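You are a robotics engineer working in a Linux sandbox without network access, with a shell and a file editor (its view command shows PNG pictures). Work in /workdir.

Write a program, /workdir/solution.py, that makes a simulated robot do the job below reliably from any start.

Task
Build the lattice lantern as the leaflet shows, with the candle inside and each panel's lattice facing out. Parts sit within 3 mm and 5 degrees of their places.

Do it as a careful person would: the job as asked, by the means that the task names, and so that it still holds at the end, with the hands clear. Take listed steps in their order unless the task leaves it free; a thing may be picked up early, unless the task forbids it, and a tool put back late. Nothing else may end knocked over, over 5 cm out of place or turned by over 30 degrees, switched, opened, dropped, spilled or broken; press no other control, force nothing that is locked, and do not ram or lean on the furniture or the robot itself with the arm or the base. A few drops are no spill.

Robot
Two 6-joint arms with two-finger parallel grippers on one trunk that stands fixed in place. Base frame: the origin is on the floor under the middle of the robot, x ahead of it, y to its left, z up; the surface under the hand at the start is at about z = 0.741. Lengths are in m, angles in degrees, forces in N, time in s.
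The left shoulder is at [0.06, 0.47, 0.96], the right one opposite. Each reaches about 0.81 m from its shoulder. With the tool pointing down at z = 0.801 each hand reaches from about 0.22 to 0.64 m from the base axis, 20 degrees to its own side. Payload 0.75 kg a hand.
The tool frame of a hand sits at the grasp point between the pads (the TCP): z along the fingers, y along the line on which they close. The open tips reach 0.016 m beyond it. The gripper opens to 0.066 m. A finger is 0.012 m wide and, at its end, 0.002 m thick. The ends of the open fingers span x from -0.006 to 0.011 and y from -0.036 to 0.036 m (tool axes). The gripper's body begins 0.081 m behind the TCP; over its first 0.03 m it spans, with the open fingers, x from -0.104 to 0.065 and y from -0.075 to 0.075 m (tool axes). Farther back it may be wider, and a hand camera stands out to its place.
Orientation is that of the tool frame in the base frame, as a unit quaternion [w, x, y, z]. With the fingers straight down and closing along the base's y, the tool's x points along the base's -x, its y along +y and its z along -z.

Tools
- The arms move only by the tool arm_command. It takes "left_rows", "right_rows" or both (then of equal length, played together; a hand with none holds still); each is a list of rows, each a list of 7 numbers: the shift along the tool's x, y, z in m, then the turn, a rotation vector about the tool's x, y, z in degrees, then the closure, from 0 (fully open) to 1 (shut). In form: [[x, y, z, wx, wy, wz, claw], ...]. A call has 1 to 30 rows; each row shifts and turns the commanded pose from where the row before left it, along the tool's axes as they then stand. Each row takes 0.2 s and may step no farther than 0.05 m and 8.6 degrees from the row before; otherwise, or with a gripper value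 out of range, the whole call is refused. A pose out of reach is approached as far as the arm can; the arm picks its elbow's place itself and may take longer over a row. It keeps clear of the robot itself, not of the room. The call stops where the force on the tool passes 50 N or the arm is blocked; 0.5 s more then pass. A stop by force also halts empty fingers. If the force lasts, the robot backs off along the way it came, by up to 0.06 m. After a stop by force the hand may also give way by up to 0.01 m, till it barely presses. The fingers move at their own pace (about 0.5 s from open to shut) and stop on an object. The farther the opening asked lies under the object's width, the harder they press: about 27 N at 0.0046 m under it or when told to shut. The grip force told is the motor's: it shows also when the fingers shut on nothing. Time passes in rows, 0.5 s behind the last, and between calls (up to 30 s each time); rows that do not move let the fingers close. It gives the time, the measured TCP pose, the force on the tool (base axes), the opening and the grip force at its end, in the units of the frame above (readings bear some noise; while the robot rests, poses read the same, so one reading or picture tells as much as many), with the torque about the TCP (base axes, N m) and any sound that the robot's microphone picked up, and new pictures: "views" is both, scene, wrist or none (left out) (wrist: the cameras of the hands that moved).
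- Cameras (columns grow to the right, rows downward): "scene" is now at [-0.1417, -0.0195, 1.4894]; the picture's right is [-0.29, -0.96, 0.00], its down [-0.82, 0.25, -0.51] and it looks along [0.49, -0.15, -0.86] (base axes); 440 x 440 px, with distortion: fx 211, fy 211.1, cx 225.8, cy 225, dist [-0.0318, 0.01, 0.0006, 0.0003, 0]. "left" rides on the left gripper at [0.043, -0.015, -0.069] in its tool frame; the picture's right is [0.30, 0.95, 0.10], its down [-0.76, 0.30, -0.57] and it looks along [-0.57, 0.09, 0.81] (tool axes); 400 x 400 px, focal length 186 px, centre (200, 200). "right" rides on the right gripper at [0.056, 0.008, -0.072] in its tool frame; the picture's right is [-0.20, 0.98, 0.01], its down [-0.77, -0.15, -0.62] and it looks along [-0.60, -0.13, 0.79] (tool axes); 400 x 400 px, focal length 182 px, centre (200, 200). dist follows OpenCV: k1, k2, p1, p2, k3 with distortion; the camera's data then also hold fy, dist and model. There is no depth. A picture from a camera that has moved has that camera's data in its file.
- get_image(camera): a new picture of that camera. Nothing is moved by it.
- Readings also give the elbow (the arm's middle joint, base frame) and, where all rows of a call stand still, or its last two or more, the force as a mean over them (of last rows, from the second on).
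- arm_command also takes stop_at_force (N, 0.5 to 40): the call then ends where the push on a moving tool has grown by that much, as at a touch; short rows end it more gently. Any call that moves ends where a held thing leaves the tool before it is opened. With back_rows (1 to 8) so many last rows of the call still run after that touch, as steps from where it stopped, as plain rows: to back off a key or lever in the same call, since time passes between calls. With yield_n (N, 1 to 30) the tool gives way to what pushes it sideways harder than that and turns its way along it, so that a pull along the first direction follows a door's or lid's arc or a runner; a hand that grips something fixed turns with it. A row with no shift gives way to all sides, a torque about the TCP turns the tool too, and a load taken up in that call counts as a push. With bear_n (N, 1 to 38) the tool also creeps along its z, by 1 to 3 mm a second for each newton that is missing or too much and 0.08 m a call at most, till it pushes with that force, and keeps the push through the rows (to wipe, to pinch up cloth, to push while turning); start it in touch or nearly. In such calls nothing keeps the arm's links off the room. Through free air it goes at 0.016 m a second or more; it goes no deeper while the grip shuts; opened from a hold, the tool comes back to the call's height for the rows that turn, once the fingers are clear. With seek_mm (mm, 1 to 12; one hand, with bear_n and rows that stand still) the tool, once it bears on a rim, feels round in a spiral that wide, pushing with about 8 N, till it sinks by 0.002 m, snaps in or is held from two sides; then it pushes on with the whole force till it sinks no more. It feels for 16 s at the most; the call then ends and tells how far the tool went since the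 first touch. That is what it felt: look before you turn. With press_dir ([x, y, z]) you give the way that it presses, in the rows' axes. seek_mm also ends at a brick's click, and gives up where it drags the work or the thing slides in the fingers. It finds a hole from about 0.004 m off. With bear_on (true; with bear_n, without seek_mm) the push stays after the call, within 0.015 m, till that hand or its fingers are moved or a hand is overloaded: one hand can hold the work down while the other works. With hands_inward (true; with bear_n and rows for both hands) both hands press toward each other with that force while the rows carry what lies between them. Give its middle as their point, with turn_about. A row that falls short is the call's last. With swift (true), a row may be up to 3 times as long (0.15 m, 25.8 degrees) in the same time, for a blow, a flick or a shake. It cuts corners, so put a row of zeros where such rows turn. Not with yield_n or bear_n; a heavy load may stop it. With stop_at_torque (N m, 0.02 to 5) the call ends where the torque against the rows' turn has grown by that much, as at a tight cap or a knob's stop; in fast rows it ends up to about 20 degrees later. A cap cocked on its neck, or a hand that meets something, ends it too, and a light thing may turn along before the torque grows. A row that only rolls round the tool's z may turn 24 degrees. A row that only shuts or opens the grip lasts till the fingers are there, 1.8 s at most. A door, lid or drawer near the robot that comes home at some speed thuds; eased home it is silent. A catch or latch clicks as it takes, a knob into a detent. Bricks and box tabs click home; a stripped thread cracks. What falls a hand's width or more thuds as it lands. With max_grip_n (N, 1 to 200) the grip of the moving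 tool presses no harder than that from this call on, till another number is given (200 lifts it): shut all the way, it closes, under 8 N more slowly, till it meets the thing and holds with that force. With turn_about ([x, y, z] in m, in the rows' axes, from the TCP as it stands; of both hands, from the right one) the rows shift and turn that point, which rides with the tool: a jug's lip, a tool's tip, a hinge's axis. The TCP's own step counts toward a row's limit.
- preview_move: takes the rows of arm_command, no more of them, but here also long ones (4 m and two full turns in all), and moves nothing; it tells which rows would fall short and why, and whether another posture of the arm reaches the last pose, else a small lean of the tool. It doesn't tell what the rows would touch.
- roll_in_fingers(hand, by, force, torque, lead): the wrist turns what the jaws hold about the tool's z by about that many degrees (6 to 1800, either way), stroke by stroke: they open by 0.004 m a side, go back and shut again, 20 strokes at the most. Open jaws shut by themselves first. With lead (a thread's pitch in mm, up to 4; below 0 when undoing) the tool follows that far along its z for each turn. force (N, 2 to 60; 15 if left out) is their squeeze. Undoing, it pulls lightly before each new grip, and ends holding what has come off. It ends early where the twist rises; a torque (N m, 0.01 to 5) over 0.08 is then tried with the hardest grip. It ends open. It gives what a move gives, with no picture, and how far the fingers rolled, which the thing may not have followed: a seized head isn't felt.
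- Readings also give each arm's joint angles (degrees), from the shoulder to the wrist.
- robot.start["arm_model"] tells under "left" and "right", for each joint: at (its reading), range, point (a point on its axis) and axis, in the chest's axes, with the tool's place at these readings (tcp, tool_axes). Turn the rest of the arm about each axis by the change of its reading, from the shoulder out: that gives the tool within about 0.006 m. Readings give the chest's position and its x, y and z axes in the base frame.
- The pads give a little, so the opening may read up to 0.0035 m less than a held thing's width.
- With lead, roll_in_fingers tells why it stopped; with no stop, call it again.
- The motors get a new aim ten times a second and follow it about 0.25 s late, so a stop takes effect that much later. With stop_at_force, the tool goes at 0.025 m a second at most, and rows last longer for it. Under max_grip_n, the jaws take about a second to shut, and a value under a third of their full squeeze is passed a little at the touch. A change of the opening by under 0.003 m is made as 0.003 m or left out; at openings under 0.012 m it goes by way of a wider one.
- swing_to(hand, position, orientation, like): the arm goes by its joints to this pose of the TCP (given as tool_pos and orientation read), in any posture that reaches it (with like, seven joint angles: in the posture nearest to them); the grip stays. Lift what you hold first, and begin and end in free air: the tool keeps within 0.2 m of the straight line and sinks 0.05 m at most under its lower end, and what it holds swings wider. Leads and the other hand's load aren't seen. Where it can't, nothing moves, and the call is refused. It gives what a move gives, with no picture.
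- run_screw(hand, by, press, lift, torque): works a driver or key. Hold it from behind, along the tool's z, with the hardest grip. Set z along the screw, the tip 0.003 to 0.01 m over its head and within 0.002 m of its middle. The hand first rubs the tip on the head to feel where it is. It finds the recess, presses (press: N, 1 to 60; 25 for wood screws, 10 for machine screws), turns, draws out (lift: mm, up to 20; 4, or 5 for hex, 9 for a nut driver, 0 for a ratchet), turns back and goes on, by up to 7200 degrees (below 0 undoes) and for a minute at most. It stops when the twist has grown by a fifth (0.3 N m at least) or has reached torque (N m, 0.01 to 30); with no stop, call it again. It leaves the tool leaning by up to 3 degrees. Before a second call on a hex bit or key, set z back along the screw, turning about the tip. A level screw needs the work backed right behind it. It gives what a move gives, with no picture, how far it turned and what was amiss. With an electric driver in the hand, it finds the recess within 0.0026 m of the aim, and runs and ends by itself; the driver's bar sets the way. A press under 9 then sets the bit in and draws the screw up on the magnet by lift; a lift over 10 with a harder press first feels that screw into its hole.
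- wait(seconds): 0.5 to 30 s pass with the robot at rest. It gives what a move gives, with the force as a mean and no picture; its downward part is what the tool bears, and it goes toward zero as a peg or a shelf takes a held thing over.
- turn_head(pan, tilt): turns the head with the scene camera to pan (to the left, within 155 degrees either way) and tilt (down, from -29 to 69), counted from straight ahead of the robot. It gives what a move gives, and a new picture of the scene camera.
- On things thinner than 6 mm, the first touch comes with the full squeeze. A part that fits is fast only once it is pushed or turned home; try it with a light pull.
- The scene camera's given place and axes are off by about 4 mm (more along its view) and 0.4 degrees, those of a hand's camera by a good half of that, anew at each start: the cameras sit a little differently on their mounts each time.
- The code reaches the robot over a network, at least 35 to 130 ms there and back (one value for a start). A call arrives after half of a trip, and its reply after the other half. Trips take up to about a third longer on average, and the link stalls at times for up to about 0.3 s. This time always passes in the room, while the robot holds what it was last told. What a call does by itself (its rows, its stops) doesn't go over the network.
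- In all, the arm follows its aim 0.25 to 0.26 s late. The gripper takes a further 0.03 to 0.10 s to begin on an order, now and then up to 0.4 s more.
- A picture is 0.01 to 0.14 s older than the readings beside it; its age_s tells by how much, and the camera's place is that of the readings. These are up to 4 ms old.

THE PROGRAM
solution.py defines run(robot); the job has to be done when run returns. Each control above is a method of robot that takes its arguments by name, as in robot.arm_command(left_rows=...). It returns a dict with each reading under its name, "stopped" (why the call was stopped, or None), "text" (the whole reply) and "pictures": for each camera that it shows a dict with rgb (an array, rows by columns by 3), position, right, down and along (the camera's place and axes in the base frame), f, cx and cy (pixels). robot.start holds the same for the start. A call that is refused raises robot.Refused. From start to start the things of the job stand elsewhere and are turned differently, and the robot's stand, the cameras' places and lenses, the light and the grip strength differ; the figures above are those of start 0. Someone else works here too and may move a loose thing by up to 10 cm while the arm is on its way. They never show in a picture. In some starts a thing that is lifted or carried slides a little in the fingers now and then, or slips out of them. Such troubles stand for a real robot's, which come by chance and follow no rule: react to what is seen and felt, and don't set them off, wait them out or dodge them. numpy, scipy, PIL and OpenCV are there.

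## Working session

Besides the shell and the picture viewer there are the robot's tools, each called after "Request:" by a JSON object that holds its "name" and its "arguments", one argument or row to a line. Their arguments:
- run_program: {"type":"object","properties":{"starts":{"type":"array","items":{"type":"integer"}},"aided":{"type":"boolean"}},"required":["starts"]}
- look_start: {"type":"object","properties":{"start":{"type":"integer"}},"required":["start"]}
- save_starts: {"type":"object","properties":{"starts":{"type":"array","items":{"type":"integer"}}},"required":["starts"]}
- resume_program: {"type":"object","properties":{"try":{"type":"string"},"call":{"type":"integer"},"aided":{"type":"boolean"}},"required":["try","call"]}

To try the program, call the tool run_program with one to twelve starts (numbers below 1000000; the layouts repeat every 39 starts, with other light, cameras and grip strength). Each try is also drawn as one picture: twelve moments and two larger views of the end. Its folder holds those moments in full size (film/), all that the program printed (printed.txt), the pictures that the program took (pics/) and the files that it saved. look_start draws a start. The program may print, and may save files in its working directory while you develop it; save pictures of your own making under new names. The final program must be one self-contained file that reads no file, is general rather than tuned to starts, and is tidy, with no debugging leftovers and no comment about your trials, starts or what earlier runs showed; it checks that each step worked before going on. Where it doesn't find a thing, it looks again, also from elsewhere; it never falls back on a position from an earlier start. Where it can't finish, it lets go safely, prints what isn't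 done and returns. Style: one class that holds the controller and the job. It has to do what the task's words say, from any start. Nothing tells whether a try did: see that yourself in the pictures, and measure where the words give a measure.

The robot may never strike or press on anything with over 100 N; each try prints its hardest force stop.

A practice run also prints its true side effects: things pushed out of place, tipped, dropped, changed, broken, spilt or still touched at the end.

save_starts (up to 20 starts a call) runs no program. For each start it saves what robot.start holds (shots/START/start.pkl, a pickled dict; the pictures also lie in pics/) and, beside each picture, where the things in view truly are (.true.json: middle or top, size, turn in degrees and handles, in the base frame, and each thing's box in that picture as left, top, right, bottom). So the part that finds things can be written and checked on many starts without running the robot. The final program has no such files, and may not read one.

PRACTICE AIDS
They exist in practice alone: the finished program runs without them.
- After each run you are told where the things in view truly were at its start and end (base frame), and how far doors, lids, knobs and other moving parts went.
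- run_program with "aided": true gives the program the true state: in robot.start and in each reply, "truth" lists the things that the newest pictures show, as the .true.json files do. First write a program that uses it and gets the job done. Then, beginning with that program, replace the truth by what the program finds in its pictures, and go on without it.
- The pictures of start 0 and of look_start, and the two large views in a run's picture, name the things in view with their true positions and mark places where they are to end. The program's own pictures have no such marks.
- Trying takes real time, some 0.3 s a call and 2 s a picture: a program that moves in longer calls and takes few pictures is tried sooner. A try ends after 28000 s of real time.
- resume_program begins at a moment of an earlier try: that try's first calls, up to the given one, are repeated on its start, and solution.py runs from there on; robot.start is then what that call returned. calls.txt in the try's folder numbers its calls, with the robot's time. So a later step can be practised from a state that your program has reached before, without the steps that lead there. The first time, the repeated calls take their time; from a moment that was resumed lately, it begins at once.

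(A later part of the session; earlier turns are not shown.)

View /workdir/v/a.png

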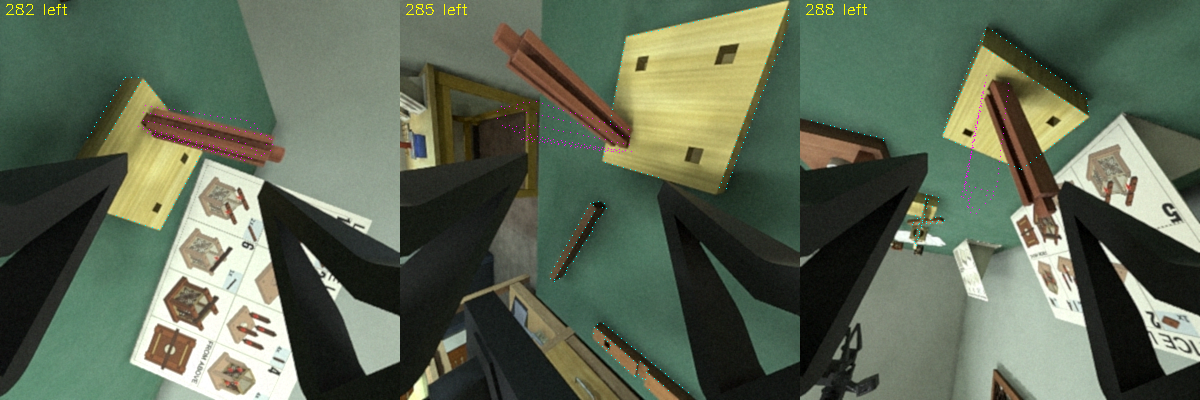

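```bash
cd /workdir; ls; wc -l src/*.py; cat src/a_head.py
```

```text
dev
pics
runs
shots
solution.py
src
src_v1
src_v2
src_v3
src_v4
start0
v
   474 src/a_head.py
   486 src/b_see.py
   398 src/c_move.py
   554 src/d_job.py
  1912 total
"""Builds the lattice lantern with two soft arms.

The parts are found in the scene picture and then tracked by their edges in the hands' pictures.
One Kalman filter holds the parts' poses, their scale, the table's height and the calibration of
both arms, so every picture also tells where the fingers truly are. Each part is picked, passed to
the other hand where the reach asks for it, measured in the fingers, fitted and checked.
"""
import itertools
from types import SimpleNamespace as Record

import cv2
import numpy as np
from scipy.optimize import linear_sum_assignment
from scipy.spatial import cKDTree
from scipy.spatial.distance import cdist
from scipy.spatial.transform import Rotation

MM, DEG = 0.001, np.pi / 180
X, Y, Z = range(3)


# ---------------------------------------------------------------------------- poses

def shift(x=0.0, y=0.0, z=0.0):
    """Pose, or array of poses, that only shifts."""
    offset = np.stack(np.broadcast_arrays(x, y, z), -1)
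    pose = np.tile(np.eye(4), offset.shape[:-1] + (1, 1))
    pose[..., :3, 3] = offset
    return pose


def turn(axis, angle):
    """Pose, or array of poses, that only turns about one axis."""
    pose = shift(np.zeros(np.shape(angle)))
    i, j = (axis + 1) % 3, (axis + 2) % 3
    pose[..., i, i] = pose[..., j, j] = np.cos(angle)
    pose[..., j, i] = np.sin(angle)
    pose[..., i, j] = -np.sin(angle)
    return pose


def twist(step):
    """Pose from six numbers: a shift and a rotation vector."""
    pose = shift(step[..., 0], step[..., 1], step[..., 2])
    pose[..., :3, :3] = Rotation.from_rotvec(step[..., 3:6]).as_matrix()
    return pose


def grown(step):
    """Pose from a twist and, as a seventh number, a share by which the thing grows."""
    pose = twist(step)
    pose[..., :3, :3] *= 1 + step[..., 6, None, None]
    return pose


def inverse(pose):
    return np.linalg.inv(pose)


def between(start, end):
    """Shift and rotation vector that lead from one pose to another, in the first one's axes."""
    step = inverse(start) @ end
    return np.concatenate([step[..., :3, 3], Rotation.from_matrix(step[..., :3, :3]).as_rotvec()], -1)


def apply(pose, points):
    return points @ np.swapaxes(pose[..., :3, :3], -1, -2) + pose[..., None, :3, 3]


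def adjoint(pose):
    """Matrix that takes a small twist from a pose's own axes to the outer ones."""
    matrix = np.kron(np.eye(2), pose[:3, :3])
    matrix[:3, 3:] = np.cross(pose[:3, 3], pose[:3, :3].T).T
    return matrix


def length(vectors):
    return np.linalg.norm(vectors, axis=-1)


def combinations(*values):
    """All combinations of the given values, as one flat array for each."""
    return [grid.ravel() for grid in np.meshgrid(*values, indexing="ij")]


def spread(millimetres, degrees):
    """Standard deviations of a twist."""
    return np.r_[np.broadcast_to(millimetres, 3) * MM, np.broadcast_to(degrees, 3) * DEG]


def nearest(pose, poses):
    return length(between(pose, poses) / spread(1, 1)).argmin()


def thinned(items, most):
    return items[::len(items) // most + 1]


# ---------------------------------------------------------------------------- boxes

def box(width, depth, bottom, top, x=0.0, y=0.0):
    """Lowest and highest corner of a box that is given in millimetres."""
    return np.array([[x - width / 2, y - depth / 2, bottom], [x + width / 2, y + depth / 2, top]]) * MM


def box_points(bounds, pitch):
    """Points on the faces of a box, its corners among them."""
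    lines = [np.linspace(low, high, int((high - low) / pitch) + 2) for low, high in bounds.T]
    points = np.column_stack(combinations(*lines))
    return points[((points == bounds[0]) | (points == bounds[1])).any(1)]


def box_distance(points, bounds):
    """Distance of points from a box, below zero inside it."""
    outside = np.maximum(bounds[0] - points, points - bounds[1])
    return length(np.maximum(outside, 0)) + np.minimum(outside.max(-1), 0)


def gaps(centres, radii, obstacles, enough=0.04):
    """Least distance of each set of balls from the obstacles, which are pairs of a pose and a box."""
    flat, flat_radii = centres.reshape(-1, 3), np.broadcast_to(radii, centres.shape[:-1]).ravel()
    least = np.full(len(flat), enough)
    for pose, bounds in obstacles:
        corners = apply(pose, box_points(bounds, 9))
        low, high = corners.min(0) - enough - radii.max(), corners.max(0) + enough + radii.max()
        near = np.flatnonzero((flat[:, Z] < high[Z]) & (flat[:, Y] > low[Y]) & (flat[:, Y] < high[Y]))
        distance = box_distance(apply(inverse(pose), flat[near]), bounds) - flat_radii[near]
        least[near] = np.minimum(least[near], distance)
    return least.reshape(centres.shape[:-1]).min(-1)


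def hidden(points, eyes, pose, boxes):
    """Tells for each point whether the boxes at this pose block its line of sight."""
    def blocked(starts, rays, bounds):
        near = (bounds[:, 0] + 0.1 * MM - starts[:, None]) / rays[:, None]
        far = (bounds[:, 1] - 0.1 * MM - starts[:, None]) / rays[:, None]
        return (np.minimum(near, far).max(-1).clip(0) < np.maximum(near, far).min(-1).clip(None, 1)).any(1)

    starts = apply(inverse(pose), points)
    rays = (eyes - points) @ pose[:3, :3] + 1e-12
    hit = blocked(starts, rays, np.array([[boxes[:, 0].min(0), boxes[:, 1].max(0)]]))
    if hit.any():
        hit[hit] = blocked(starts[hit], rays[hit], boxes)
    return hit


# ---------------------------------------------------------------------------- the robot

SIDE = {"left": 1, "right": -1}
AXES = (Z, Y, Y, X, Y, X)
UPPER_ARM, ELBOW_OFFSET, FOREARM, HAND = 0.3, 0.05955, 0.3, 0.1998
LOWEST = np.array([-170, -98, 23, -168, 14, -171]) * DEG
HIGHEST = np.array([170, 67, 170, 168, 122, 171]) * DEG
SAG = np.array([0, -1.4, -0.45, 0, -0.05, 0]) * DEG           # command less reading, mid-way
ARM_ERRORS = np.r_[spread(4, (0.5, 0.5, 0)), np.array([1, 1, 1, 2.5, 2, 2]) * DEG,
                   spread((1.5, 1.5, 4), 0.45)]                # of an arm's shoulder, joints and camera
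FRICTION = np.array([0.11, 1.14, 0.33, 0.11, 0.13, 0.13]) * DEG  # half a joint's dead band
DOWN = np.diag([-1.0, 1, -1, 1])
PINCH = shift(2.5 * MM, 0, 12 * MM)                            # where the fingertips close, from the TCP
FULL_OPENING = 0.066
TRUNK = box(470, 1300, 0, 900, x=-75)
FINGER = np.array([[-81, -20, 25, 7, 28], [-58, -24, 24, 7, 28], [-45, -28, 31, 6, 28],
                   [-30, -22, 22, 4.5, 24], [16, -3, 8.5, 0, 2]]) * MM  # z, then the spans of x and y
HAND_BOXES = [box(50, 154, -97, -72), box(60, 70, -220, -97, x=-12), box(80, 60, -140, -95, x=-80),
              box(42, 54, -92, -68, x=46)]                     # the last one is the hand's camera


def links(joints):
    """Frames of the six joints and of the tool, from the shoulder."""
    offsets = (shift(), shift(), shift(ELBOW_OFFSET, 0, UPPER_ARM) @ turn(Y, -90 * DEG),
               shift(), shift(FOREARM), shift())
    frames = [shift()]
    for index, offset in enumerate(offsets):
        frames.append(frames[-1] @ offset @ turn(AXES[index], joints[..., index]))
    return frames[1:] + [frames[-1] @ shift(HAND) @ turn(Y, 90 * DEG)]


def solve_links(tool):
    """Joint angles, elbow up, for tool poses from the shoulder; too far a pose stretches the arm."""
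    wrist = tool[..., :3, 3] - HAND * tool[..., :3, 2]
    upper, bend = np.hypot(UPPER_ARM, ELBOW_OFFSET), np.arctan2(ELBOW_OFFSET, UPPER_ARM)
    span = length(wrist)
    at_shoulder = np.arccos(np.clip((upper ** 2 + span ** 2 - FOREARM ** 2) / (2 * upper * span), -1, 1))
    elbow = np.arccos(np.clip((span ** 2 - upper ** 2 - FOREARM ** 2) / (2 * upper * FOREARM), -1, 1)) + bend
    pan = np.arctan2(wrist[..., Y], wrist[..., X])
    lift = np.arctan2(length(wrist[..., :2]), wrist[..., Z]) - at_shoulder - bend
    rest = turn(Y, 90 * DEG - lift - elbow) @ turn(Z, -pan) @ tool @ turn(Y, -90 * DEG)
    return np.stack([pan, lift, elbow, np.arctan2(rest[..., 1, 0], -rest[..., 2, 0]),
                     np.arccos(np.clip(rest[..., 0, 0], -1, 1)),
                     np.arctan2(rest[..., 0, 1], rest[..., 0, 2])], -1)


def joint_twists(frames):
    return np.column_stack([adjoint(frame)[:, 3 + axis] for frame, axis in zip(frames, AXES)])


def strain(joints):
    """Cost of a posture: it grows toward the joints' limits and is infinite past them."""
    room = np.minimum(joints - LOWEST, HIGHEST - joints)
    ease = np.array([10, 10, 35, 15, 15, 10]) * DEG
    return np.where((room > 0).all(-1), 2 * ((1 - room / ease).clip(0) ** 2).sum(-1), np.inf)


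def finger_span(z):
    """A finger's least and greatest x, and its least and greatest distance from its pad, at this z."""
    return [np.interp(z, FINGER[:, 0], column) for column in FINGER.T[1:]]


def hand_boxes(opening):
    """The hand as boxes that can block a view."""
    z = np.array([-72, -58, -45, -32, -21, -11, -3, 4, 10, 16]) * MM
    x0, x1, y0, y1 = finger_span(z)
    slices = np.moveaxis([[x0, opening / 2 + y0, z], [x1, opening / 2 + y1, z]], -1, 0)
    finger = np.stack([np.minimum(slices[1:, 0], slices[:-1, 0]) - 1.5 * MM,
                       np.maximum(slices[1:, 1], slices[:-1, 1]) + 1.5 * MM], 1)
    return np.concatenate([finger, np.sort(finger * [1, -1, 1], 1), HAND_BOXES])


def hand_balls(opening, pitch=0.022):
    """The hand, with the space between its fingers, as balls that must keep clear of things: centres and radii."""
    fingers = []
    for z in np.arange(0.016, -0.065, -0.75 * pitch):
        x0, x1, _, y1 = finger_span(z)
        outline = box_points(np.array([[x0, -opening / 2 - y1], [x1, opening / 2 + y1]]), pitch)
        fingers.extend(np.insert(outline, Z, z, axis=1))
    body = np.vstack([box_points(bounds + [[0.011], [-0.011]], 0.04) for bounds in HAND_BOXES])
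    return np.vstack([fingers, body]), np.r_[np.zeros(len(fingers)), np.full(len(body), 0.02)]


# ---------------------------------------------------------------------------- the parts

def carve(solids, cuts=(), rings=()):
    """Shape of boxes less cuts, with round edges added.

    Its edges are rows, 2 mm apart, of: place, direction, the normals of both faces, edge number.
    """
    solids, cuts, unit = np.array(solids), np.reshape(cuts, (-1, 2, 3)), np.eye(3)
    grid = [np.unique(np.concatenate([solids, cuts])[:, :, axis].round(6)) for axis in range(3)]
    cells = np.stack(np.meshgrid(*[(line[1:] + line[:-1]) / 2 for line in grid], indexing="ij"), -1)
    full = np.zeros(cells.shape[:3], bool)
    for index, bounds in enumerate([*solids, *cuts]):
        full[box_distance(cells, bounds) < 0] = index < len(solids)
    edges = []
    for a, b, c in ((X, Y, Z), (Y, Z, X), (Z, X, Y)):
        padded = np.pad(full.transpose(a, b, c), ((0, 0), (1, 1), (1, 1)))
        for j, k, u, v in itertools.product(range(len(grid[b])), range(len(grid[c])), (0, 1), (0, 1)):
            convex = (padded[:, j:j + 2, k:k + 2].sum((1, 2)) == 1) & padded[:, j + u, k + v]
            for low, high in grid[a][np.flatnonzero(np.diff(np.r_[0, convex, 0]))].reshape(-1, 2):
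                edges.append([np.r_[unit[a] * along + unit[b] * grid[b][j] + unit[c] * grid[c][k],
                                    unit[a], unit[b] * (1 - 2 * u), unit[c] * (1 - 2 * v)]
                              for along in np.arange(low + 1.5 * MM, high - MM, 2 * MM)])
    boxes, left = [], full.copy()
    for low in np.argwhere(full):
        if left[tuple(low)]:
            high = low + 1
            for axis in (Z, Y, X):
                for end in range(high[axis] + 1, full.shape[axis] + 1):
                    if full[tuple(map(slice, low, np.where(unit[axis], end, high)))].all():
                        high[axis] = end
            left[tuple(map(slice, low, high))] = False
            boxes.append([[line[i] for line, i in zip(grid, corner)] for corner in (low, high)])
    return shape(edges + list(rings), boxes, solids)


def ring(radius, height, outward, upward):
    """A level round edge, as four arcs."""
    arcs = np.linspace(0, 2 * np.pi, 60, endpoint=False).reshape(4, -1)
    return [[np.r_[radius * MM * c, radius * MM * s, height * MM, -s, c, 0, outward * c, outward * s, 0, 0, 0, upward]
             for c, s in zip(np.cos(arc), np.sin(arc))] for arc in arcs]


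def shape(edges, boxes, hulls):
    """A shape has edges to track, boxes that block the view and hulls to keep clear of."""
    rows = [np.r_[row, number] for number, edge in enumerate(edges) for row in edge]
    return Record(edges=np.array(rows), boxes=np.array(boxes), hulls=np.array(hulls))


PITCH = 52                                                     # from the lantern's middle to its posts, mm
ROLLS, TUMBLES, QUARTERS = (turn(axis, np.arange(4) * 90 * DEG) for axis in (X, Y, Z))
TWELFTHS = turn(Z, np.arange(12) * 30 * DEG)
CORNERS = ((-1, -1), (1, -1), (1, 1), (-1, 1))
RACK_SLOTS = (-84, -28, 28, 84)
POST = [box(20, 20, 12, 122), box(10, 10, 0, 134)]
GROOVES = [box(5, 7, 12, 122, x=7.5), box(7, 5, 12, 122, y=7.5),
           box(5, 7, 12, 122, x=-7.5), box(7, 5, 12, 122, y=-7.5)]
SHAPES = {
    "base": carve([box(148, 148, 0, 22)], [box(10.6, 10.6, 9, 22, PITCH * x, PITCH * y) for x, y in CORNERS],
                  ring(20.4, 22, -1, 1)),
    "holder": carve([box(120, 120, 0, 28)]),
    "rack": carve([box(110, 220, 0, 28)], [box(110, 6.8, 10, 28, y=y) for y in RACK_SLOTS]),
    "candle": shape(ring(19, 20, 1, 1) + ring(19, 0, 1, -1),
                    [box(34, 16, 0, 20), box(26, 26, 0, 20), box(16, 34, 0, 20), box(7, 7, 20, 38)],
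                    [box(36, 36, 0, 20), box(8, 8, 20, 38)]),
    "post": carve(POST, GROOVES[:2]),
    "unseen post": carve(POST),
    "panel": carve([box(93, 6, 0, 109)]),
    "rail": carve([box(156, 20, 0, 14)],
                  [box(10.6, 10.6, 0, 14, x=PITCH), box(10.6, 10.6, 0, 14, x=-PITCH), box(12.8, 20, 9, 14)]),
    "handle": carve([box(168, 12, 0, 22)], [box(20.8, 12, 0, 5, x=PITCH), box(20.8, 12, 0, 5, x=-PITCH)]),
}
# Faces that differ: their distance from the middle, the half-width of their dark zone, the place of
# their light border (all mm), and the axes they lie on. The model has the dark ones on the plus side.
FACES = {"post": (10, 1.5, 6.75, (X, Y)), "panel": (3, 25, 42.5, (Y,))}
MISSES = 2                                                     # pictures without a part after which it is sought
CONVINCING = 0.22                                              # least edge score of a part that is really there
CERTAIN = 0.35                                                 # the same where many poses have been tried
# How much redder and how much brighter than the table each kind looks, as logarithms.
COLOURS = {"base": (0.63, -0.1), "holder": (0.42, 0.1), "rack": (0.36, 0.2), "candle": (0.23, 0.75),
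           "post": (0.6, -0.7), "panel": (0.3, 0.2), "rail": (0.6, -0.1), "handle": (0.42, -0.8)}

# How each kind is taken: its width between the fingers (the second one holds after a fall) and how much wider
# they open; in how many turns about its upright axis; the heights over its seat at which it can catch, grouped
# by the strokes that pass them; and where the fingertips may end (x, y, z, and a cost). Lengths are in mm.
HANDLING = {
    "base": Record(widths=[53.6], spare=16, turns=2, ledges=[[0]], spots=[(0, -47.2, 18, 0)]),
    "rack": Record(widths=[22.6], spare=4, turns=2, ledges=[[0]], spots=[(x, -98.7, 23.5, 0) for x in (0, -30, 30)]),
    "candle": Record(widths=[37.5], spare=16, turns=24, ledges=[[5]], spots=[(0, 0, 8, 0)]),
    "post": Record(widths=[20], spare=16, turns=4, ledges=[[12]], spots=[(0, 0, 103, 0), (0, 0, 65, 1), (0, 0, 30, 2)]),
    "panel": Record(widths=[6, 10], spare=16, turns=2, ledges=[[121], [110]],
                    spots=[(x, 0, 96, (x / 25) ** 2) for x in (0, -16, 16, -33, 33)]),
    "rail": Record(widths=[20, 14], spare=16, turns=2, ledges=[[12]],
                   spots=[(x, 0, 3, (x / 35) ** 2) for x in (-14, 14, -35, 35, -66, 66)]),
    "handle": Record(widths=[12, 22], spare=16, turns=2, ledges=[[10, 5]],
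                     spots=[(x, 0, 8, (x / 35) ** 2) for x in (0, -15, 15, -30, 30, -72, 72)]),
}
ORDER = ("candle", "post", "panel", "rail", "handle")          # as on the leaflet
# The turns in which each kind can lie, and those about its middle that leave its outline much alike.
RESTS = {"candle": ROLLS[:2], "post": TUMBLES[1] @ TWELFTHS[:4], "panel": QUARTERS[:2] @ ROLLS[1],
         "rail": ROLLS, "handle": ROLLS}
LIKENESSES = {"base": QUARTERS, "holder": QUARTERS, "rack": QUARTERS[::2], "candle": QUARTERS[:1],
              "post": QUARTERS[:2] @ ROLLS[::2], "panel": TUMBLES, "rail": ROLLS, "handle": ROLLS}


def fingertips_at(places, yaws, tilts):
    """Tool poses, turned and tilted from straight down, whose fingertips reach down to these places."""
    rise = (4 * np.cos(tilts) + 5.75 * abs(np.sin(tilts))) * MM
    return shift(*places.T) @ shift(z=rise) @ turn(Z, yaws) @ turn(Y, tilts) @ DOWN @ inverse(PINCH)


def grasps(kind, scale, all_round):
    """Tool poses, in the part's axes, at which it can be pinched from above or from all round, and their costs."""
    way, hull = HANDLING[kind], SHAPES[kind].hulls[0] * scale
    side, index, yaws, tilts = combinations(np.arange(len(LIKENESSES[kind]) if all_round else 1), np.arange(len(way.spots)),
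                                            np.arange(way.turns) * 2 * np.pi / way.turns, np.arange(-72, 73, 12) * DEG)
    sides, spots, size = LIKENESSES[kind][side], np.array(way.spots)[index], hull[1] - hull[0]
    places = (spots[:, :3] * scale * MM - hull.mean(0)) * abs(size @ sides[:, :3, :3]) / size
    tools = shift(*hull.mean(0)) @ sides @ fingertips_at(places, yaws, tilts)
    corners = apply(inverse(tools), box_points(SHAPES[kind].hulls[-1] * scale, 0.02))
    fits = gaps(corners, np.zeros(1), [(shift(), bounds) for bounds in HAND_BOXES]) > 0.01
    return tools, np.where(fits, spots[:, 3] + (tilts / (36 * DEG)) ** 2, np.inf)


def skewed(tools, angle, opening):
    """Tool poses that lean out of the plane of their grasps, raised so that no fingertip gets lower."""
    leaning = tools @ PINCH @ turn(X, angle) @ inverse(PINCH)
    return shift(z=(abs(leaning[..., Z, Y]) - abs(tools[..., Z, Y])).clip(0) * opening / 2) @ leaning


# ---------------------------------------------------------------------------- pictures

def develop(shot):
    """A picture without lens distortion, with its colours and a map of its edges' directions."""
    rgb, focal, centre = shot["rgb"].astype(np.float32), shot["f"], np.array([shot["cx"], shot["cy"]]) - 0.5
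    if "dist" in shot:
        lens = np.array([[focal, 0, centre[0]], [0, shot["fy"], centre[1]], [0, 0, 1]])
        focal, centre = 2 * focal, 2 * centre
        plain = np.array([[focal, 0, centre[0]], [0, focal, centre[1]], [0, 0, 1]])
        size = (2 * rgb.shape[1], 2 * rgb.shape[0])
        maps = cv2.initUndistortRectifyMap(lens, np.array(shot["dist"]), None, plain, size, cv2.CV_32FC1)
        rgb = cv2.remap(rgb, *maps, cv2.INTER_CUBIC).clip(0)
    red, green, blue = np.moveaxis(np.log(cv2.GaussianBlur(rgb, (0, 0), 0.8) + 8), -1, 0)
    colour = np.dstack([red - green, (red + green + blue) / 3, green - blue])
    weighted = colour * np.float32([1, 0.6, 0.7])
    across, down = cv2.Sobel(weighted, -1, 1, 0), cv2.Sobel(weighted, -1, 0, 1)
    xx, yy, xy = (across ** 2).sum(-1), (down ** 2).sum(-1), (across * down).sum(-1)
    peak = cv2.dilate(xx + yy, np.ones((3, 3)))
    edges = cv2.GaussianBlur(np.dstack([yy - xx, -2 * xy]) / (peak + 0.05)[..., None], (0, 0), 0.7)
    return Record(rgb=rgb, focal=focal, centre=centre, colour=colour, edges=edges)


def camera_pose(shot):
    pose = shift(*shot["position"])
    pose[:3, :3] = Rotation.from_matrix(np.column_stack([shot["right"], shot["down"], shot["along"]])).as_matrix()
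    return pose


def project(picture, points):
    return points[..., :2] / points[..., 2:].clip(0.005) * picture.focal + picture.centre


def lookup(image, pixels, method=cv2.INTER_LINEAR):
    """Values of an image at a two-dimensional array of pixels."""
    return cv2.remap(image, pixels.astype(np.float32), None, method)


def in_frame(picture, pixels):
    return ((pixels > 6) & (pixels < np.array(picture.rgb.shape[1::-1]) - 7)).all(-1)


def trace(picture, poses, edges):
    """Pixels of edge points at poses in the camera's frame, and a millimetre along each edge."""
    pixels = project(picture, apply(poses, edges[:, :3]))
    return pixels, project(picture, apply(poses, edges[:, :3] + edges[:, 3:6] * MM)) - pixels + 1e-9


def balanced(edges, most=130):
    """A choice of edge points in which long edges don't drown the short ones."""
    numbers = edges[:, 12].astype(int)
    shares = np.bincount(numbers)[numbers] ** -0.5
    shares = (shares * min(2, most / shares.sum())).clip(0, 1)
    return edges[np.diff(np.floor(np.cumsum(shares)), prepend=0) > 0]


def edge_match(picture, poses, edges):
    """How well the picture's edges follow the given ones at each pose, from -1 to 1."""
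    pixels, along = trace(picture, poses, edges)
    found, u, v = lookup(picture.edges, pixels), along[..., 0], along[..., 1]
    return ((found[..., 0] * (u * u - v * v) + found[..., 1] * 2 * u * v) / (u * u + v * v)).mean(-1)


def edge_peaks(picture, pixels, normals):
    """Offsets along the normals, and strengths, of the picture's edges near the pixels."""
    steps = np.arange(-4, 4.1, 0.5)
    lines = pixels[:, None] + steps[:, None] * normals[:, None]
    aside = normals[:, None, ::-1] * [1, -1]
    profile = sum(lookup(picture.rgb, lines + side * aside, cv2.INTER_CUBIC) for side in (-1, 0, 1)) / 3
    slope = profile[:, 2:] - profile[:, :-2]
    power = np.sqrt(slope.mean(-1) ** 2 + 6 * slope.var(-1))
    before, here, after = power[:, :-2], power[:, 1:-1], power[:, 2:]
    offsets = steps[2:-2] + (0.25 * (before - after) / np.minimum(before - 2 * here + after, -1e-6)).clip(-1, 1)
    return offsets, np.where((here > before) & (here >= after) & (here > 4), here / (here + 12), 0)


# ---------------------------------------------------------------------------- the table

CELL = 0.005
GRID_X, GRID_Y = np.arange(0.15, 0.85, CELL), np.arange(-0.7, 0.7, CELL)
GRID = (len(GRID_X), len(GRID_Y))
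STAND_OFF = 0.045                                              # how far the open hand waits behind a grasp
LIFT = 0.035                                                   # how far a picked part is raised
HOVER = 0.018                                                  # how far a part waits over its seat's mouth
ENTERED = 0.0015                                               # how far under a ledge a part has surely passed it
SLIDE = 0.012                                                  # how far a panel may slide home by itself
FINE = 0.008                                                   # spacing of the fingers' points in tight places
SKEWS = np.array([0, -10, 10, -20, 20, -31, 31, -42, 42]) * DEG  # a loose part turns into fingers that are this far off
HANDY_PLACE = np.array([0.34, -0.04])                          # where both arms work at ease
SEARCH_PLACES = [(x, y) for y in (0.12, -0.12, 0.36, -0.4) for x in (0.55, 0.3)]
WORTH_SLIDING = 4                                              # least saving for which a stand is moved
CLEARING = 2                                                   # cost of taking a part out of the way
PASSING = 5                                                    # cost of handing a part over
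SPIRAL = np.array([shift(*5 * MM * np.sin(angle / 4) * np.array([np.cos(angle), np.sin(angle)]))
                   for angle in np.linspace(0, 4 * np.pi, 25)])  # how a part is rubbed round till it drops in
MEETINGS = np.vstack([shift(x, y, 0.91) @ TWELFTHS for x, y in ((0.27, 0), (0.33, 0.08), (0.33, -0.08))])
ON_TABLE = spread((1, 1, 0), (0, 0, 0.6))                      # the ways in which a thing on the table can move
PLAY = {"rack": spread((1.5, 0.4, 0.3), (1.2, 0.2, 0.4)), "holder": spread((0.7, 0.7, 0.3), (0.3, 0.3, 11)),
        "base": spread((1.5, 1.5, 4), 1.5)}                    # how loosely a part sits in each of these
SEATED = spread((0.3, 0.3, 0.2), (0.15, 0.15, 0.8))            # how near its seat a fitted part is
PATIENCE = 16                                                  # troubles after which the job is given up


def hulls_of(mask, least):
    """Convex hulls of a mask's patches that have at least so many cells."""
    filled = np.zeros(mask.shape, np.uint8)
    mask = cv2.morphologyEx(mask.astype(np.uint8), cv2.MORPH_OPEN, np.ones((3, 3)))
    for contour in cv2.findContours(mask, cv2.RETR_EXTERNAL, cv2.CHAIN_APPROX_SIMPLE)[0]:
        if cv2.contourArea(contour) >= least:
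            cv2.fillConvexPoly(filled, cv2.convexHull(contour), 1)
    return filled


def distance_from(mask):
    """Distance of each cell from a mask, below zero inside it."""
    outside, inside = (cv2.distanceTransform(cells, cv2.DIST_L2, 5).clip(0, 200) for cells in (1 - mask, mask))
    return (outside - inside) * CELL
```

```bash
cd /workdir; cat src/c_move.py
```

```text
    # ------------------------------------------------------------------------ moving

    def follow(self, arm, path, pace=0.03):
        """Moves on from the last aim through joint readings, taking up each joint's dead band where it turns back."""
        commands = [arm.aim + SAG + arm.slack]
        for joints in path:
            change = joints - arm.aim
            arm.slack = np.where(abs(change) > 0.015 * DEG, np.sign(change) * FRICTION, arm.slack)
            for command in (arm.aim + SAG + arm.slack, joints + SAG + arm.slack):
                tools = links(np.linspace(commands[-1], command, 9))[-1]
                steps = between(tools[:-1], tools[1:]).reshape(8, 2, 3)
                count = int(np.ceil(8 * (length(steps) / [pace, 7 * DEG]).max() - 1e-6))
                commands.extend(np.linspace(commands[-1], command, count + 1)[1:])
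            arm.aim = joints
        tools = links(np.array(commands + 3 * commands[-1:]))[-1]
        self.send(arm, between(tools[:-1], tools[1:]))

    def send(self, arm, steps):
        rows = np.column_stack([steps[:, :3], steps[:, 3:] / DEG, np.full(len(steps), arm.closure)]).tolist()
        for first in range(0, len(rows), 30):
            reply = self.robot.arm_command(**{f"{arm.name}_rows": rows[first:first + 30]})
            self.read(reply)
            if reply["stopped"]:
                arm.aim, arm.slack = arm.joints, -SAG
                raise RuntimeError(f"the {arm.name} arm was stopped: {reply['stopped']}")

    def set_opening(self, arm, opening):
        closure = float(np.clip(1 - opening / FULL_OPENING, 0, 1))
        if closure != arm.closure:
            arm.closure = closure
            self.send(arm, np.zeros((5, 6)))

    def glide(self, arm, tools, pace=0.012, catch_up=0.75):
        """Moves the tool in straight lines through these poses, making up this share of what it has lagged.

        Without catching up, the push stays bounded while the tool touches something.
        """
        arm.aim = arm.aim + catch_up * (arm.joints - arm.aim)
        last, path = self.tool(arm, arm.aim), []
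        for tool in np.reshape(tools, (-1, 4, 4)):
            step = between(last, tool)
            shares = np.linspace(0, 1, int(length(step[:3]) / pace) + 2)[1:, None]
            path.extend(self.solve(arm, last @ twist(shares * step)))
            last = tool
        if abs(np.diff([arm.joints] + path, axis=0)).max() > 40 * DEG:
            raise RuntimeError(f"the {arm.name} arm cannot follow a straight line here")
        self.follow(arm, np.clip(path, LOWEST - 4 * DEG, HIGHEST + 3 * DEG), pace * 1.5)

    def settle(self, arm, tool, point, tolerance):
        """Corrects the tool's pose till a point of the room that rides with it is near enough, or it is blocked."""
        riding, lag = apply(inverse(tool), point[None]), 0
        for attempt in range(12):
            self.glide(arm, tool)
            error = apply(self.tool(arm), riding)[0] - point
            lag += error * (attempt > 0)
            if length(error * [1, 1, 0.6]) < tolerance * 1.12 ** attempt or length(lag) > 0.012:
                return

    def obstacles(self, arm=None, skip=()):
        """Boxes that an arm must keep clear of: the resting parts, the trunk and the other arm."""
        boxes = [(self.pose(part), bounds) for part in self.located() for bounds in self.hulls(part)
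                 if part not in skip and (not part.arm or arm and part.arm is not arm)]
        if arm:
            boxes += self.arm_boxes(self.other(arm), self.other(arm).joints)
        return boxes + [(shift(), TRUNK)]

    def arm_boxes(self, arm, joints):
        frames, span = arm.stand @ links(joints + arm.offsets), arm.opening / MM
        hand = HAND_BOXES + [box(60, 58 + span, -81, -20), box(38, 38 + span, -20, 16)]
        return [(frames[-1], bounds) for bounds in hand] + [(frames[3], box(380, 90, -45, 45, x=150))]

    @staticmethod
    def on_map(values, points):
        """Values of a map of the table top under these points."""
        cells = (points[..., 1::-1] - [GRID_Y[0], GRID_X[0]]) / CELL
        return lookup(values, cells.clip(0, np.array(GRID[::-1]) - 1))

    def room_gaps(self, centres, radii):
        """Least distance of each set of balls from the table and the foreign things on it."""
        low, tall = np.moveaxis(self.on_map(self.room.distances, centres), -1, 0)
        height = centres[..., Z] - self.table
        low, tall = np.maximum(low, height - 0.08), np.maximum(tall + 0.25 * height, height - 0.31)
        return (np.minimum(height, np.minimum(low, tall)) - radii).min(-1)

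    def clearance(self, arm, joints, hand, obstacles, load=None):
        """Least distance of the forearm, the hand and its load from everything, for each posture."""
        frames = [arm.stand @ frame for frame in links(joints + arm.offsets)]
        centres, radii = hand
        if load:
            carried = apply(load.local, np.vstack([box_points(bounds, 0.025) for bounds in self.hulls(load)]))
            centres, radii = np.vstack([centres, carried]), np.r_[radii, np.zeros(len(carried))]
        forearm = np.linspace(0.1, FOREARM, 5)[:, None] * [1, 0, 0]
        centres = np.concatenate([apply(frames[-1], centres), apply(frames[3], forearm)], -2)
        radii = np.r_[radii, np.full(len(forearm), 0.045)]
        return np.minimum(gaps(centres, radii, obstacles), self.room_gaps(centres, radii))

    def travel(self, arm, *goals):
        """Brings the arm to the first of these postures to which there is a free way."""
        for goal in goals:
            if abs(goal - arm.joints).max() < 0.5 * DEG:
                return
            spare, way = self.way_to(arm, goal)
            if spare > (-0.012 if goal is goals[-1] else -0.005):
                arm.aim = arm.joints
                self.follow(arm, way)
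                return
        raise RuntimeError(f"the {arm.name} arm finds no free way")

    def way_to(self, arm, goal):
        """The shortest of some ways that keeps clear of everything, or else the clearest: its room to spare, and it."""
        start, home, up = arm.joints, self.parked(arm), np.array([0, -DEG, 0, 0, 0, 0])
        ways = [[]] + [[start + up * a, goal + up * b] for a, b in itertools.product((2, 8, 16, 28), repeat=2)]
        ways += [[start + up * rise, home, goal + up * rise] for rise in (0, 10, 25)]
        ways += [[end + up * 12 + self.random.normal(0, 12 * DEG, 6) for end in (start, goal)] for _ in range(60)]
        hand, obstacles, best = hand_balls(arm.opening), self.obstacles(arm), (-np.inf, None)
        for way in ways:
            corners = [start, *(np.clip(via, LOWEST, HIGHEST) for via in way), goal]
            path = np.vstack([np.linspace(a, b, int(abs((b - a) * [3, 3, 2, 1, 1.5, 1]).max() / (5 * DEG)) + 2)
                              for a, b in zip(corners, corners[1:])])
            gap, tips = self.clearance(arm, path, hand, obstacles, arm.part), self.tool(arm, path)[:, :3, 3]
            needed = np.minimum(*(gap[end] - 3 * MM + 0.15 * length(tips - tips[end]) for end in (0, -1)))
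            spare = (gap - needed.clip(None, 0.025)).min()
            if spare > best[0]:
                best = spare, corners[1:]
            if spare >= 0:
                break
        return best

    def parked(self, arm):
        return solve_links(shift(0.3, -0.05 * SIDE[arm.name], 0.12) @ DOWN)

    def park(self, arm):
        if abs(arm.joints - self.parked(arm)).max() > 4 * DEG:
            self.travel(arm, self.parked(arm))

    # ------------------------------------------------------------------------ looking

    def look(self, arm, leave=()):
        reply = self.robot.get_image(camera=arm.name)
        return self.observe(arm, reply["pictures"][arm.name], leave)

    def aim_camera(self, arm, points, distance, earlier=(), postures=(), keep_out=()):
        """Brings a free hand's camera to where it sees these points well.

        It avoids the directions of earlier pictures, earlier postures, and extra boxes.
        """
        target = points.mean(0)
        headings, tilts, rolls, factors = combinations(np.arange(0, 360, 20) * DEG, np.array([15, 32, 48, 62, 76]) * DEG,
                                                       np.arange(0, 360, 45) * DEG, [1, 1.25, 1.6, 2.1, 2.8])
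        eyes = shift(*target) @ turn(Z, headings) @ turn(Y, tilts) @ DOWN @ turn(Z, rolls) @ shift(z=-distance * factors)
        joints = self.solve(arm, eyes @ turn(Y, 17 * DEG) @ shift(*-arm.mount[:3, 3]))
        costs = 0.3 * strain(joints) + 4 * np.log(factors) + (tilts / DEG - 42) ** 2 / 900 + 0.1 * length(joints - arm.joints)
        for picture in earlier:
            toward = (target - picture.eye[:3, 3]) / length(target - picture.eye[:3, 3])
            costs += 6 * np.exp(-length(eyes[:, :3, Z] - toward) / 0.42)
        for posture in postures:
            costs += 3 * np.exp(-length((joints - posture) * [2, 2, 2, 1.5, 1.5, 0.7]) ** 2 / 2)
        order, obstacles, best = np.argsort(costs)[:np.isfinite(costs).sum()], self.obstacles(arm) + list(keep_out), []
        for first in range(0, len(order), 250):
            batch = order[first:first + 250]
            best.extend(batch[self.clearance(arm, joints[batch], hand_balls(FULL_OPENING), obstacles) > 0.02])
            if len(best) > 120:
                break
        if not best:
            raise RuntimeError(f"the {arm.name} hand finds no place to look from")
        other = self.other(arm)
        starts, ends = np.tile(points, (len(best), 1)), np.repeat(eyes[best, :3, 3], len(points), 0)
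        blocked = np.any([hidden(starts, ends, pose, boxes)
                          for pose, boxes in self.screens() + [(self.tool(other), hand_boxes(other.opening))]], 0)
        self.travel(arm, *joints[best][np.argsort(costs[best] + 8 * blocked.reshape(len(best), -1).mean(1))[:30:3]])
        self.set_opening(arm, FULL_OPENING)

    def outline(self, parts, most=60):
        """Some points of the room along the edges of these parts."""
        return thinned(np.vstack([self.edges_of(part, self.pose(part))[:, :3] for part in parts]), most)

    def nearest_arm(self, point):
        return min(self.arms, key=lambda arm: length(point - arm.shoulder[:3, 3]))

    def look_from_head(self):
        """Raises the hands clear of whatever may stand near them, parks them and takes the scene picture."""
        for arm in sorted(self.arms, key=lambda arm: -self.tool(arm)[Z, 3]):
            rise = self.table + 0.26 - self.tool(arm)[Z, 3]
            if rise > 0:
                self.travel(arm, self.solve(arm, shift(z=rise) @ self.tool(arm)).clip(LOWEST, HIGHEST))
            self.park(arm)
        return self.picture(self.head, self.robot.get_image(camera="scene")["pictures"]["scene"])

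    def map_room(self, picture):
        """Maps the table top, the low foreign things on it and the leaflets that stand behind them."""
        colour, bare, known = self.segment(picture)
        bare = self.table_map(picture, bare) > 0.6
        known = cv2.dilate(self.table_map(picture, known), np.ones((5, 5))) > 0
        top = cv2.erode(hulls_of(bare, 2000), np.ones((5, 5)))
        foreign = ~bare & ~known
        tall = hulls_of(foreign & (self.table_map(picture, colour)[..., 1] > 0.25) & (GRID_X[:, None] > 0.57), 300)
        low = cv2.morphologyEx(foreign * top, cv2.MORPH_OPEN, np.ones((5, 5)))
        self.room = Record(distances=np.dstack([distance_from(low), distance_from(tall)]),
                           free=distance_from(1 - top * (1 - low) * (1 - tall)))

    # ------------------------------------------------------------------------ planning

    def widths(self, part):
        """The widths that a part can have between the fingers."""
        return np.array(HANDLING[part.kind].widths[:1 + part.fallen]) * MM * self.scale

    def jaws(self, part):
        """Opening with which the fingers pass over a part."""
        return min(self.widths(part).max() + HANDLING[part.kind].spare * MM, FULL_OPENING)

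    def mouth(self, kind):
        """Height over its seat at which this kind of part first meets the lantern."""
        return HANDLING[kind].ledges[0][0] * MM * self.scale

    def lift(self, part):
        """How far a part is raised when it is picked."""
        return self.mouth(part.kind) + HOVER if part.parent is self.base else LIFT * (1 + part.fallen)

    def grasps(self, part):
        """A part's grasps and their costs; of a held part, the nearest one gives way to the true one."""
        tools, costs = grasps(part.kind, self.scale, part.fallen or part in self.stands)
        for fumble in part.fumbles:
            costs[nearest(fumble, tools)] += 2
        if part.arm:
            tools[nearest(inverse(part.local), tools)] = inverse(part.local)
        return tools, costs

    def access(self, part, poses, rise, obstacles=None, skew=0.0):
        """Cost, by pose, arm and grasp, of holding a part there, of raising it and of drawing the hand back."""
        tools, costs = self.grasps(part)
        hand = hand_balls(self.jaws(part), FINE if rise else 0.03)
        tools, table = poses[:, None] @ tools, []
        if skew:
            tools, costs = skewed(tools, skew, self.jaws(part)), costs + abs(skew) / (3 * DEG)
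        for arm in self.arms:
            joints = self.solve(arm, np.array([tools, tools @ shift(z=-STAND_OFF), shift(z=rise) @ tools]))
            cost = costs + strain(joints).max(0)
            cost[np.ptp(joints, axis=0).max(-1) > 90 * DEG] = np.inf
            for index, possible in enumerate(np.isfinite(cost)):
                if obstacles and possible.any():
                    gap = np.minimum(*(self.clearance(arm, stage[index, possible], hand, obstacles) for stage in joints[:2]))
                    cost[index, possible] += np.where(gap > MM, 2 * (1 - gap / (6 * MM)).clip(0), np.inf)
            table.append(cost)
        return np.stack(table, 1)

    def pickings(self, part):
        """Cost, by skew, arm and grasp, of picking a resting part."""
        others, skews = self.obstacles(skip=[part]), SKEWS[:1 if part.parent else None if part.kind == "panel" else 5]
        return np.vstack([self.access(part, self.pose(part)[None], self.lift(part), others, skew) for skew in skews])

    def sharing(self, part):
        """Cost, for each pair of grasps, of both hands holding the part at once."""
        key = part.kind, part.fallen
        if key not in self.shared:
            centres, radii = hand_balls(self.jaws(part))
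            balls, reach = apply(grasps(part.kind, self.scale, part.fallen)[0], centres), radii + radii[:, None]
            gap = np.zeros((len(balls), len(balls)))
            for first, second in np.argwhere(np.triu(cdist(balls.mean(1), balls.mean(1)) > 0.09)):
                gap[first, second] = gap[second, first] = (cdist(balls[first], balls[second]) - reach).min()
            self.shared[key] = np.where(gap > 0.022, 0.04 / gap.clip(0.01), np.inf)
        return self.shared[key]

    def passes(self, part):
        """Cost, for each pair of a left and a right grasp, of handing a part over, and the best pose for it."""
        others = self.obstacles(skip=[part])
        in_air = 0.3 * self.access(part, MEETINGS, 0, others)
        in_air[gaps(apply(MEETINGS, box_points(self.hulls(part)[-1], 0.02)), np.zeros(1), others) < 0.02] = np.inf
        pairs = in_air[:, 0, :, None] + in_air[:, 1, None, :]
        return pairs.min(0) + self.sharing(part) + PASSING, pairs.argmin(0)

    def routes(self, part, seats):
        """Cheapest way to bring a part to each seat, passing it between the hands as needed.

        A route has a cost, the pose on the base, the skew of the first grasp, and legs: an arm, a grasp,
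        and the pose in the air at which that arm takes the part over (None for the first).
        """
        tools, rise, others = self.grasps(part)[0], self.mouth(part.kind) + HOVER, self.obstacles(skip=[part])
        if part.arm:
            held = np.full((1, 2, len(tools)), np.inf)
            held[0, self.arms.index(part.arm), nearest(inverse(part.local), tools)] = 0
        else:
            held = 0.5 * self.pickings(part)
        stages, givers, routes = [held.min(0)], [], []
        for seat in seats:
            goals = self.pose(self.base) @ seat
            at_goals = self.access(part, goals, rise, others)
            if part.kind == "panel":
                at_goals = np.minimum(at_goals, self.access(part, goals @ shift(z=SLIDE), rise - SLIDE, others) + 3)
            at_goals += 20 * (abs(tools[:, Z, Y]) > 0.7)
            if part.kind != "candle" and not givers and (stages[0] + at_goals).min() > held.min() + at_goals.min() + PASSING:
                pairs, meetings = self.passes(part)
                for _ in range(5):
                    totals = np.array([stages[-1][1] + pairs, stages[-1][0] + pairs.T])
                    stages.append(totals.min(-1))
                    givers.append(totals.argmin(-1))
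            totals = np.array(stages)[:, None] + at_goals
            stage, goal, hand, grasp = np.unravel_index(totals.argmin(), totals.shape)
            legs = []
            for giver in givers[:stage][::-1]:
                given = giver[hand, grasp]
                legs.append((self.arms[hand], tools[grasp], MEETINGS[meetings[(given, grasp) if hand else (grasp, given)]]))
                hand, grasp = 1 - hand, given
            legs.append((self.arms[hand], tools[grasp], None))
            routes.append(Record(part=part, cost=totals.min(), seat=seat[goal], legs=legs[::-1],
                                 skew=SKEWS[held[:, hand, grasp].argmin()]))
        return routes

    def next_route(self, parts):
        """Pairs like parts with the free seats at the least cost, and gives the hardest of these routes."""
        seats = self.seats(parts[0].kind)
        routes = [self.routes(part, seats) for part in parts]
        costs = np.array([[route.cost for route in row] for row in routes]).clip(0, 100)
        costs[costs.min(1) == 100] += 3 * costs.min(0)
        chosen = [routes[row][column] for row, column in zip(*linear_sum_assignment(costs))]
        return max((route for route in chosen if route.cost < 100), key=lambda route: route.cost, default=None)

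    def seats(self, kind):
        """The free seats for this kind of part: for each, the poses on the base that fill it."""
        if kind == "candle":
            seats = (shift(z=17) @ TWELFTHS)[None]
        elif kind == "post":
            seats = QUARTERS[:, None] @ shift(-PITCH, -PITCH, 10)
        elif kind == "panel":
            seats = QUARTERS[:, None] @ shift(0, PITCH, 22)
        elif kind == "rail":
            seats = QUARTERS[:, None] @ shift(0, PITCH, 132) @ QUARTERS[::2]
        else:
            seats = QUARTERS[:2, None] @ shift(z=136) @ QUARTERS[::2]
        seats[..., :3, 3] *= MM * self.scale
        for part in self.parts:
            if part.fitted and part.kind == kind:
                seats = seats[length(seats[:, 0, :3, 3] - part.local[:3, 3]) > 0.02]
            if part.fitted and part.kind == "rail" and kind in ("rail", "handle"):
                seats = seats[(abs(seats[:, 0, :3, X] @ part.local[:3, X]) > 0.7) == (kind == "rail")]
        return seats

    def margin(self, part, poses, obstacles):
        """Distance of a part, at poses on the table, from obstacles, foreign things and the table's edge."""
        points = apply(poses, box_points(self.hulls(part)[0], 0.025))
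        return np.minimum(gaps(points, np.zeros(1), obstacles), self.on_map(self.room.free, points).min(-1) + 0.01)

    def can_slide(self, stand, places, obstacles):
        """Tells to which places a stand can slide straight, without nearing the obstacles too much."""
        pose, free = self.pose(stand), np.ones(len(places), bool)
        least, moves = min(self.margin(stand, pose[None], obstacles)[0] - MM, 0.012), between(pose, places)
        for share in np.linspace(1, 0.1, 10):
            if free.any():
                free[free] = self.margin(stand, pose @ twist(share * moves[free]), obstacles) > least
        return free

    def effort(self, stand, poses):
        """How hard the hands would find the base's seats, or the rack's panels, with it at each pose."""
        if stand is self.base:
            work = [(self.all_of(kind)[-1], seat[0], self.mouth(kind) + HOVER)
                    for kind in ("candle", "post", "panel") for seat in self.seats(kind)]
        else:
            work = [(part, part.local, LIFT) for part in self.family(stand)[1:]]
        total = 0
        for part, local, rise in work:
            far = [part in self.located() and arm is not self.nearest_arm(self.middle(part)) for arm in self.arms]
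            passing = np.multiply(far, 30 if part.kind == "candle" else PASSING)
            costs = self.access(part, poses @ local, rise).min(-1)
            total += (costs + 0.2 * costs ** 2 + passing).min(-1).clip(0, 40)
        return total

    def better_place(self, stand):
        """A slide of the base or the rack that makes the work much easier, if there is one.

        It has an arm, a grasp, the poses on its way and the loose parts that lie in that way.
        """
        pose, loose = self.pose(stand), []
        if stand is self.base:
            x, y, yaws = combinations(*[np.linspace(-0.28, 0.28, 29)] * 2, np.linspace(-45, 45, 7) * DEG)
            places = shift(x, y) @ pose @ turn(Z, yaws)
            loose = [part for part in self.located() if part not in self.stands and not (part.parent or part.arm)
                     and self.pickings(part).min() < 12]
        else:
            x, y, yaws = combinations(*[np.linspace(-0.036, 0.036, 7)] * 2, np.linspace(-23, 23, 7) * DEG)
            places = (shift(x, y, self.table) @ stand.home @ turn(Z, yaws))[np.hypot(x, y) < 0.039]
        places = places[self.can_slide(stand, places, self.obstacles(skip=self.family(stand) + loose))]
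        if not len(places):
            return None
        places = places[np.argsort(length(places[:, :2, 3] - HANDY_PLACE))]
        places = np.vstack([thinned(places[:350], 100), thinned(places[350:1500], 60)])
        moves, fixed = between(pose, places), self.obstacles(skip=self.family(stand) + loose)
        passable = [self.can_slide(stand, places, [(self.pose(part), self.hulls(part)[0])]) for part in loose]
        gains = (self.effort(stand, pose[None]) - self.effort(stand, places) - 10 * length(moves[:, :3])
                 - length(moves[:, 3:]) - 100 * (0.04 - self.margin(stand, places, fixed))
                 - sum(CLEARING * ~free for free in passable))
        for index in np.argsort(-gains)[:min(20, (gains > WORTH_SLIDING).sum())]:
            way = pose @ twist(np.linspace(0, moves[index], int(length(moves[index] / spread(25, 15))) + 2))
            in_way = [part for part, free in zip(loose, passable) if not free[index]]
            costs = self.access(stand, way, FINE, self.obstacles(skip=[stand] + in_way)).mean(0)
            if costs.min() < 7.5:
                costs += [[5 * bool(arm.part)] for arm in self.arms]
                hand, grasp = np.unravel_index(costs.argmin(), costs.shape)
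                return Record(arm=self.arms[hand], grasp=self.grasps(stand)[0][grasp], way=way, in_way=in_way)
        return None
```

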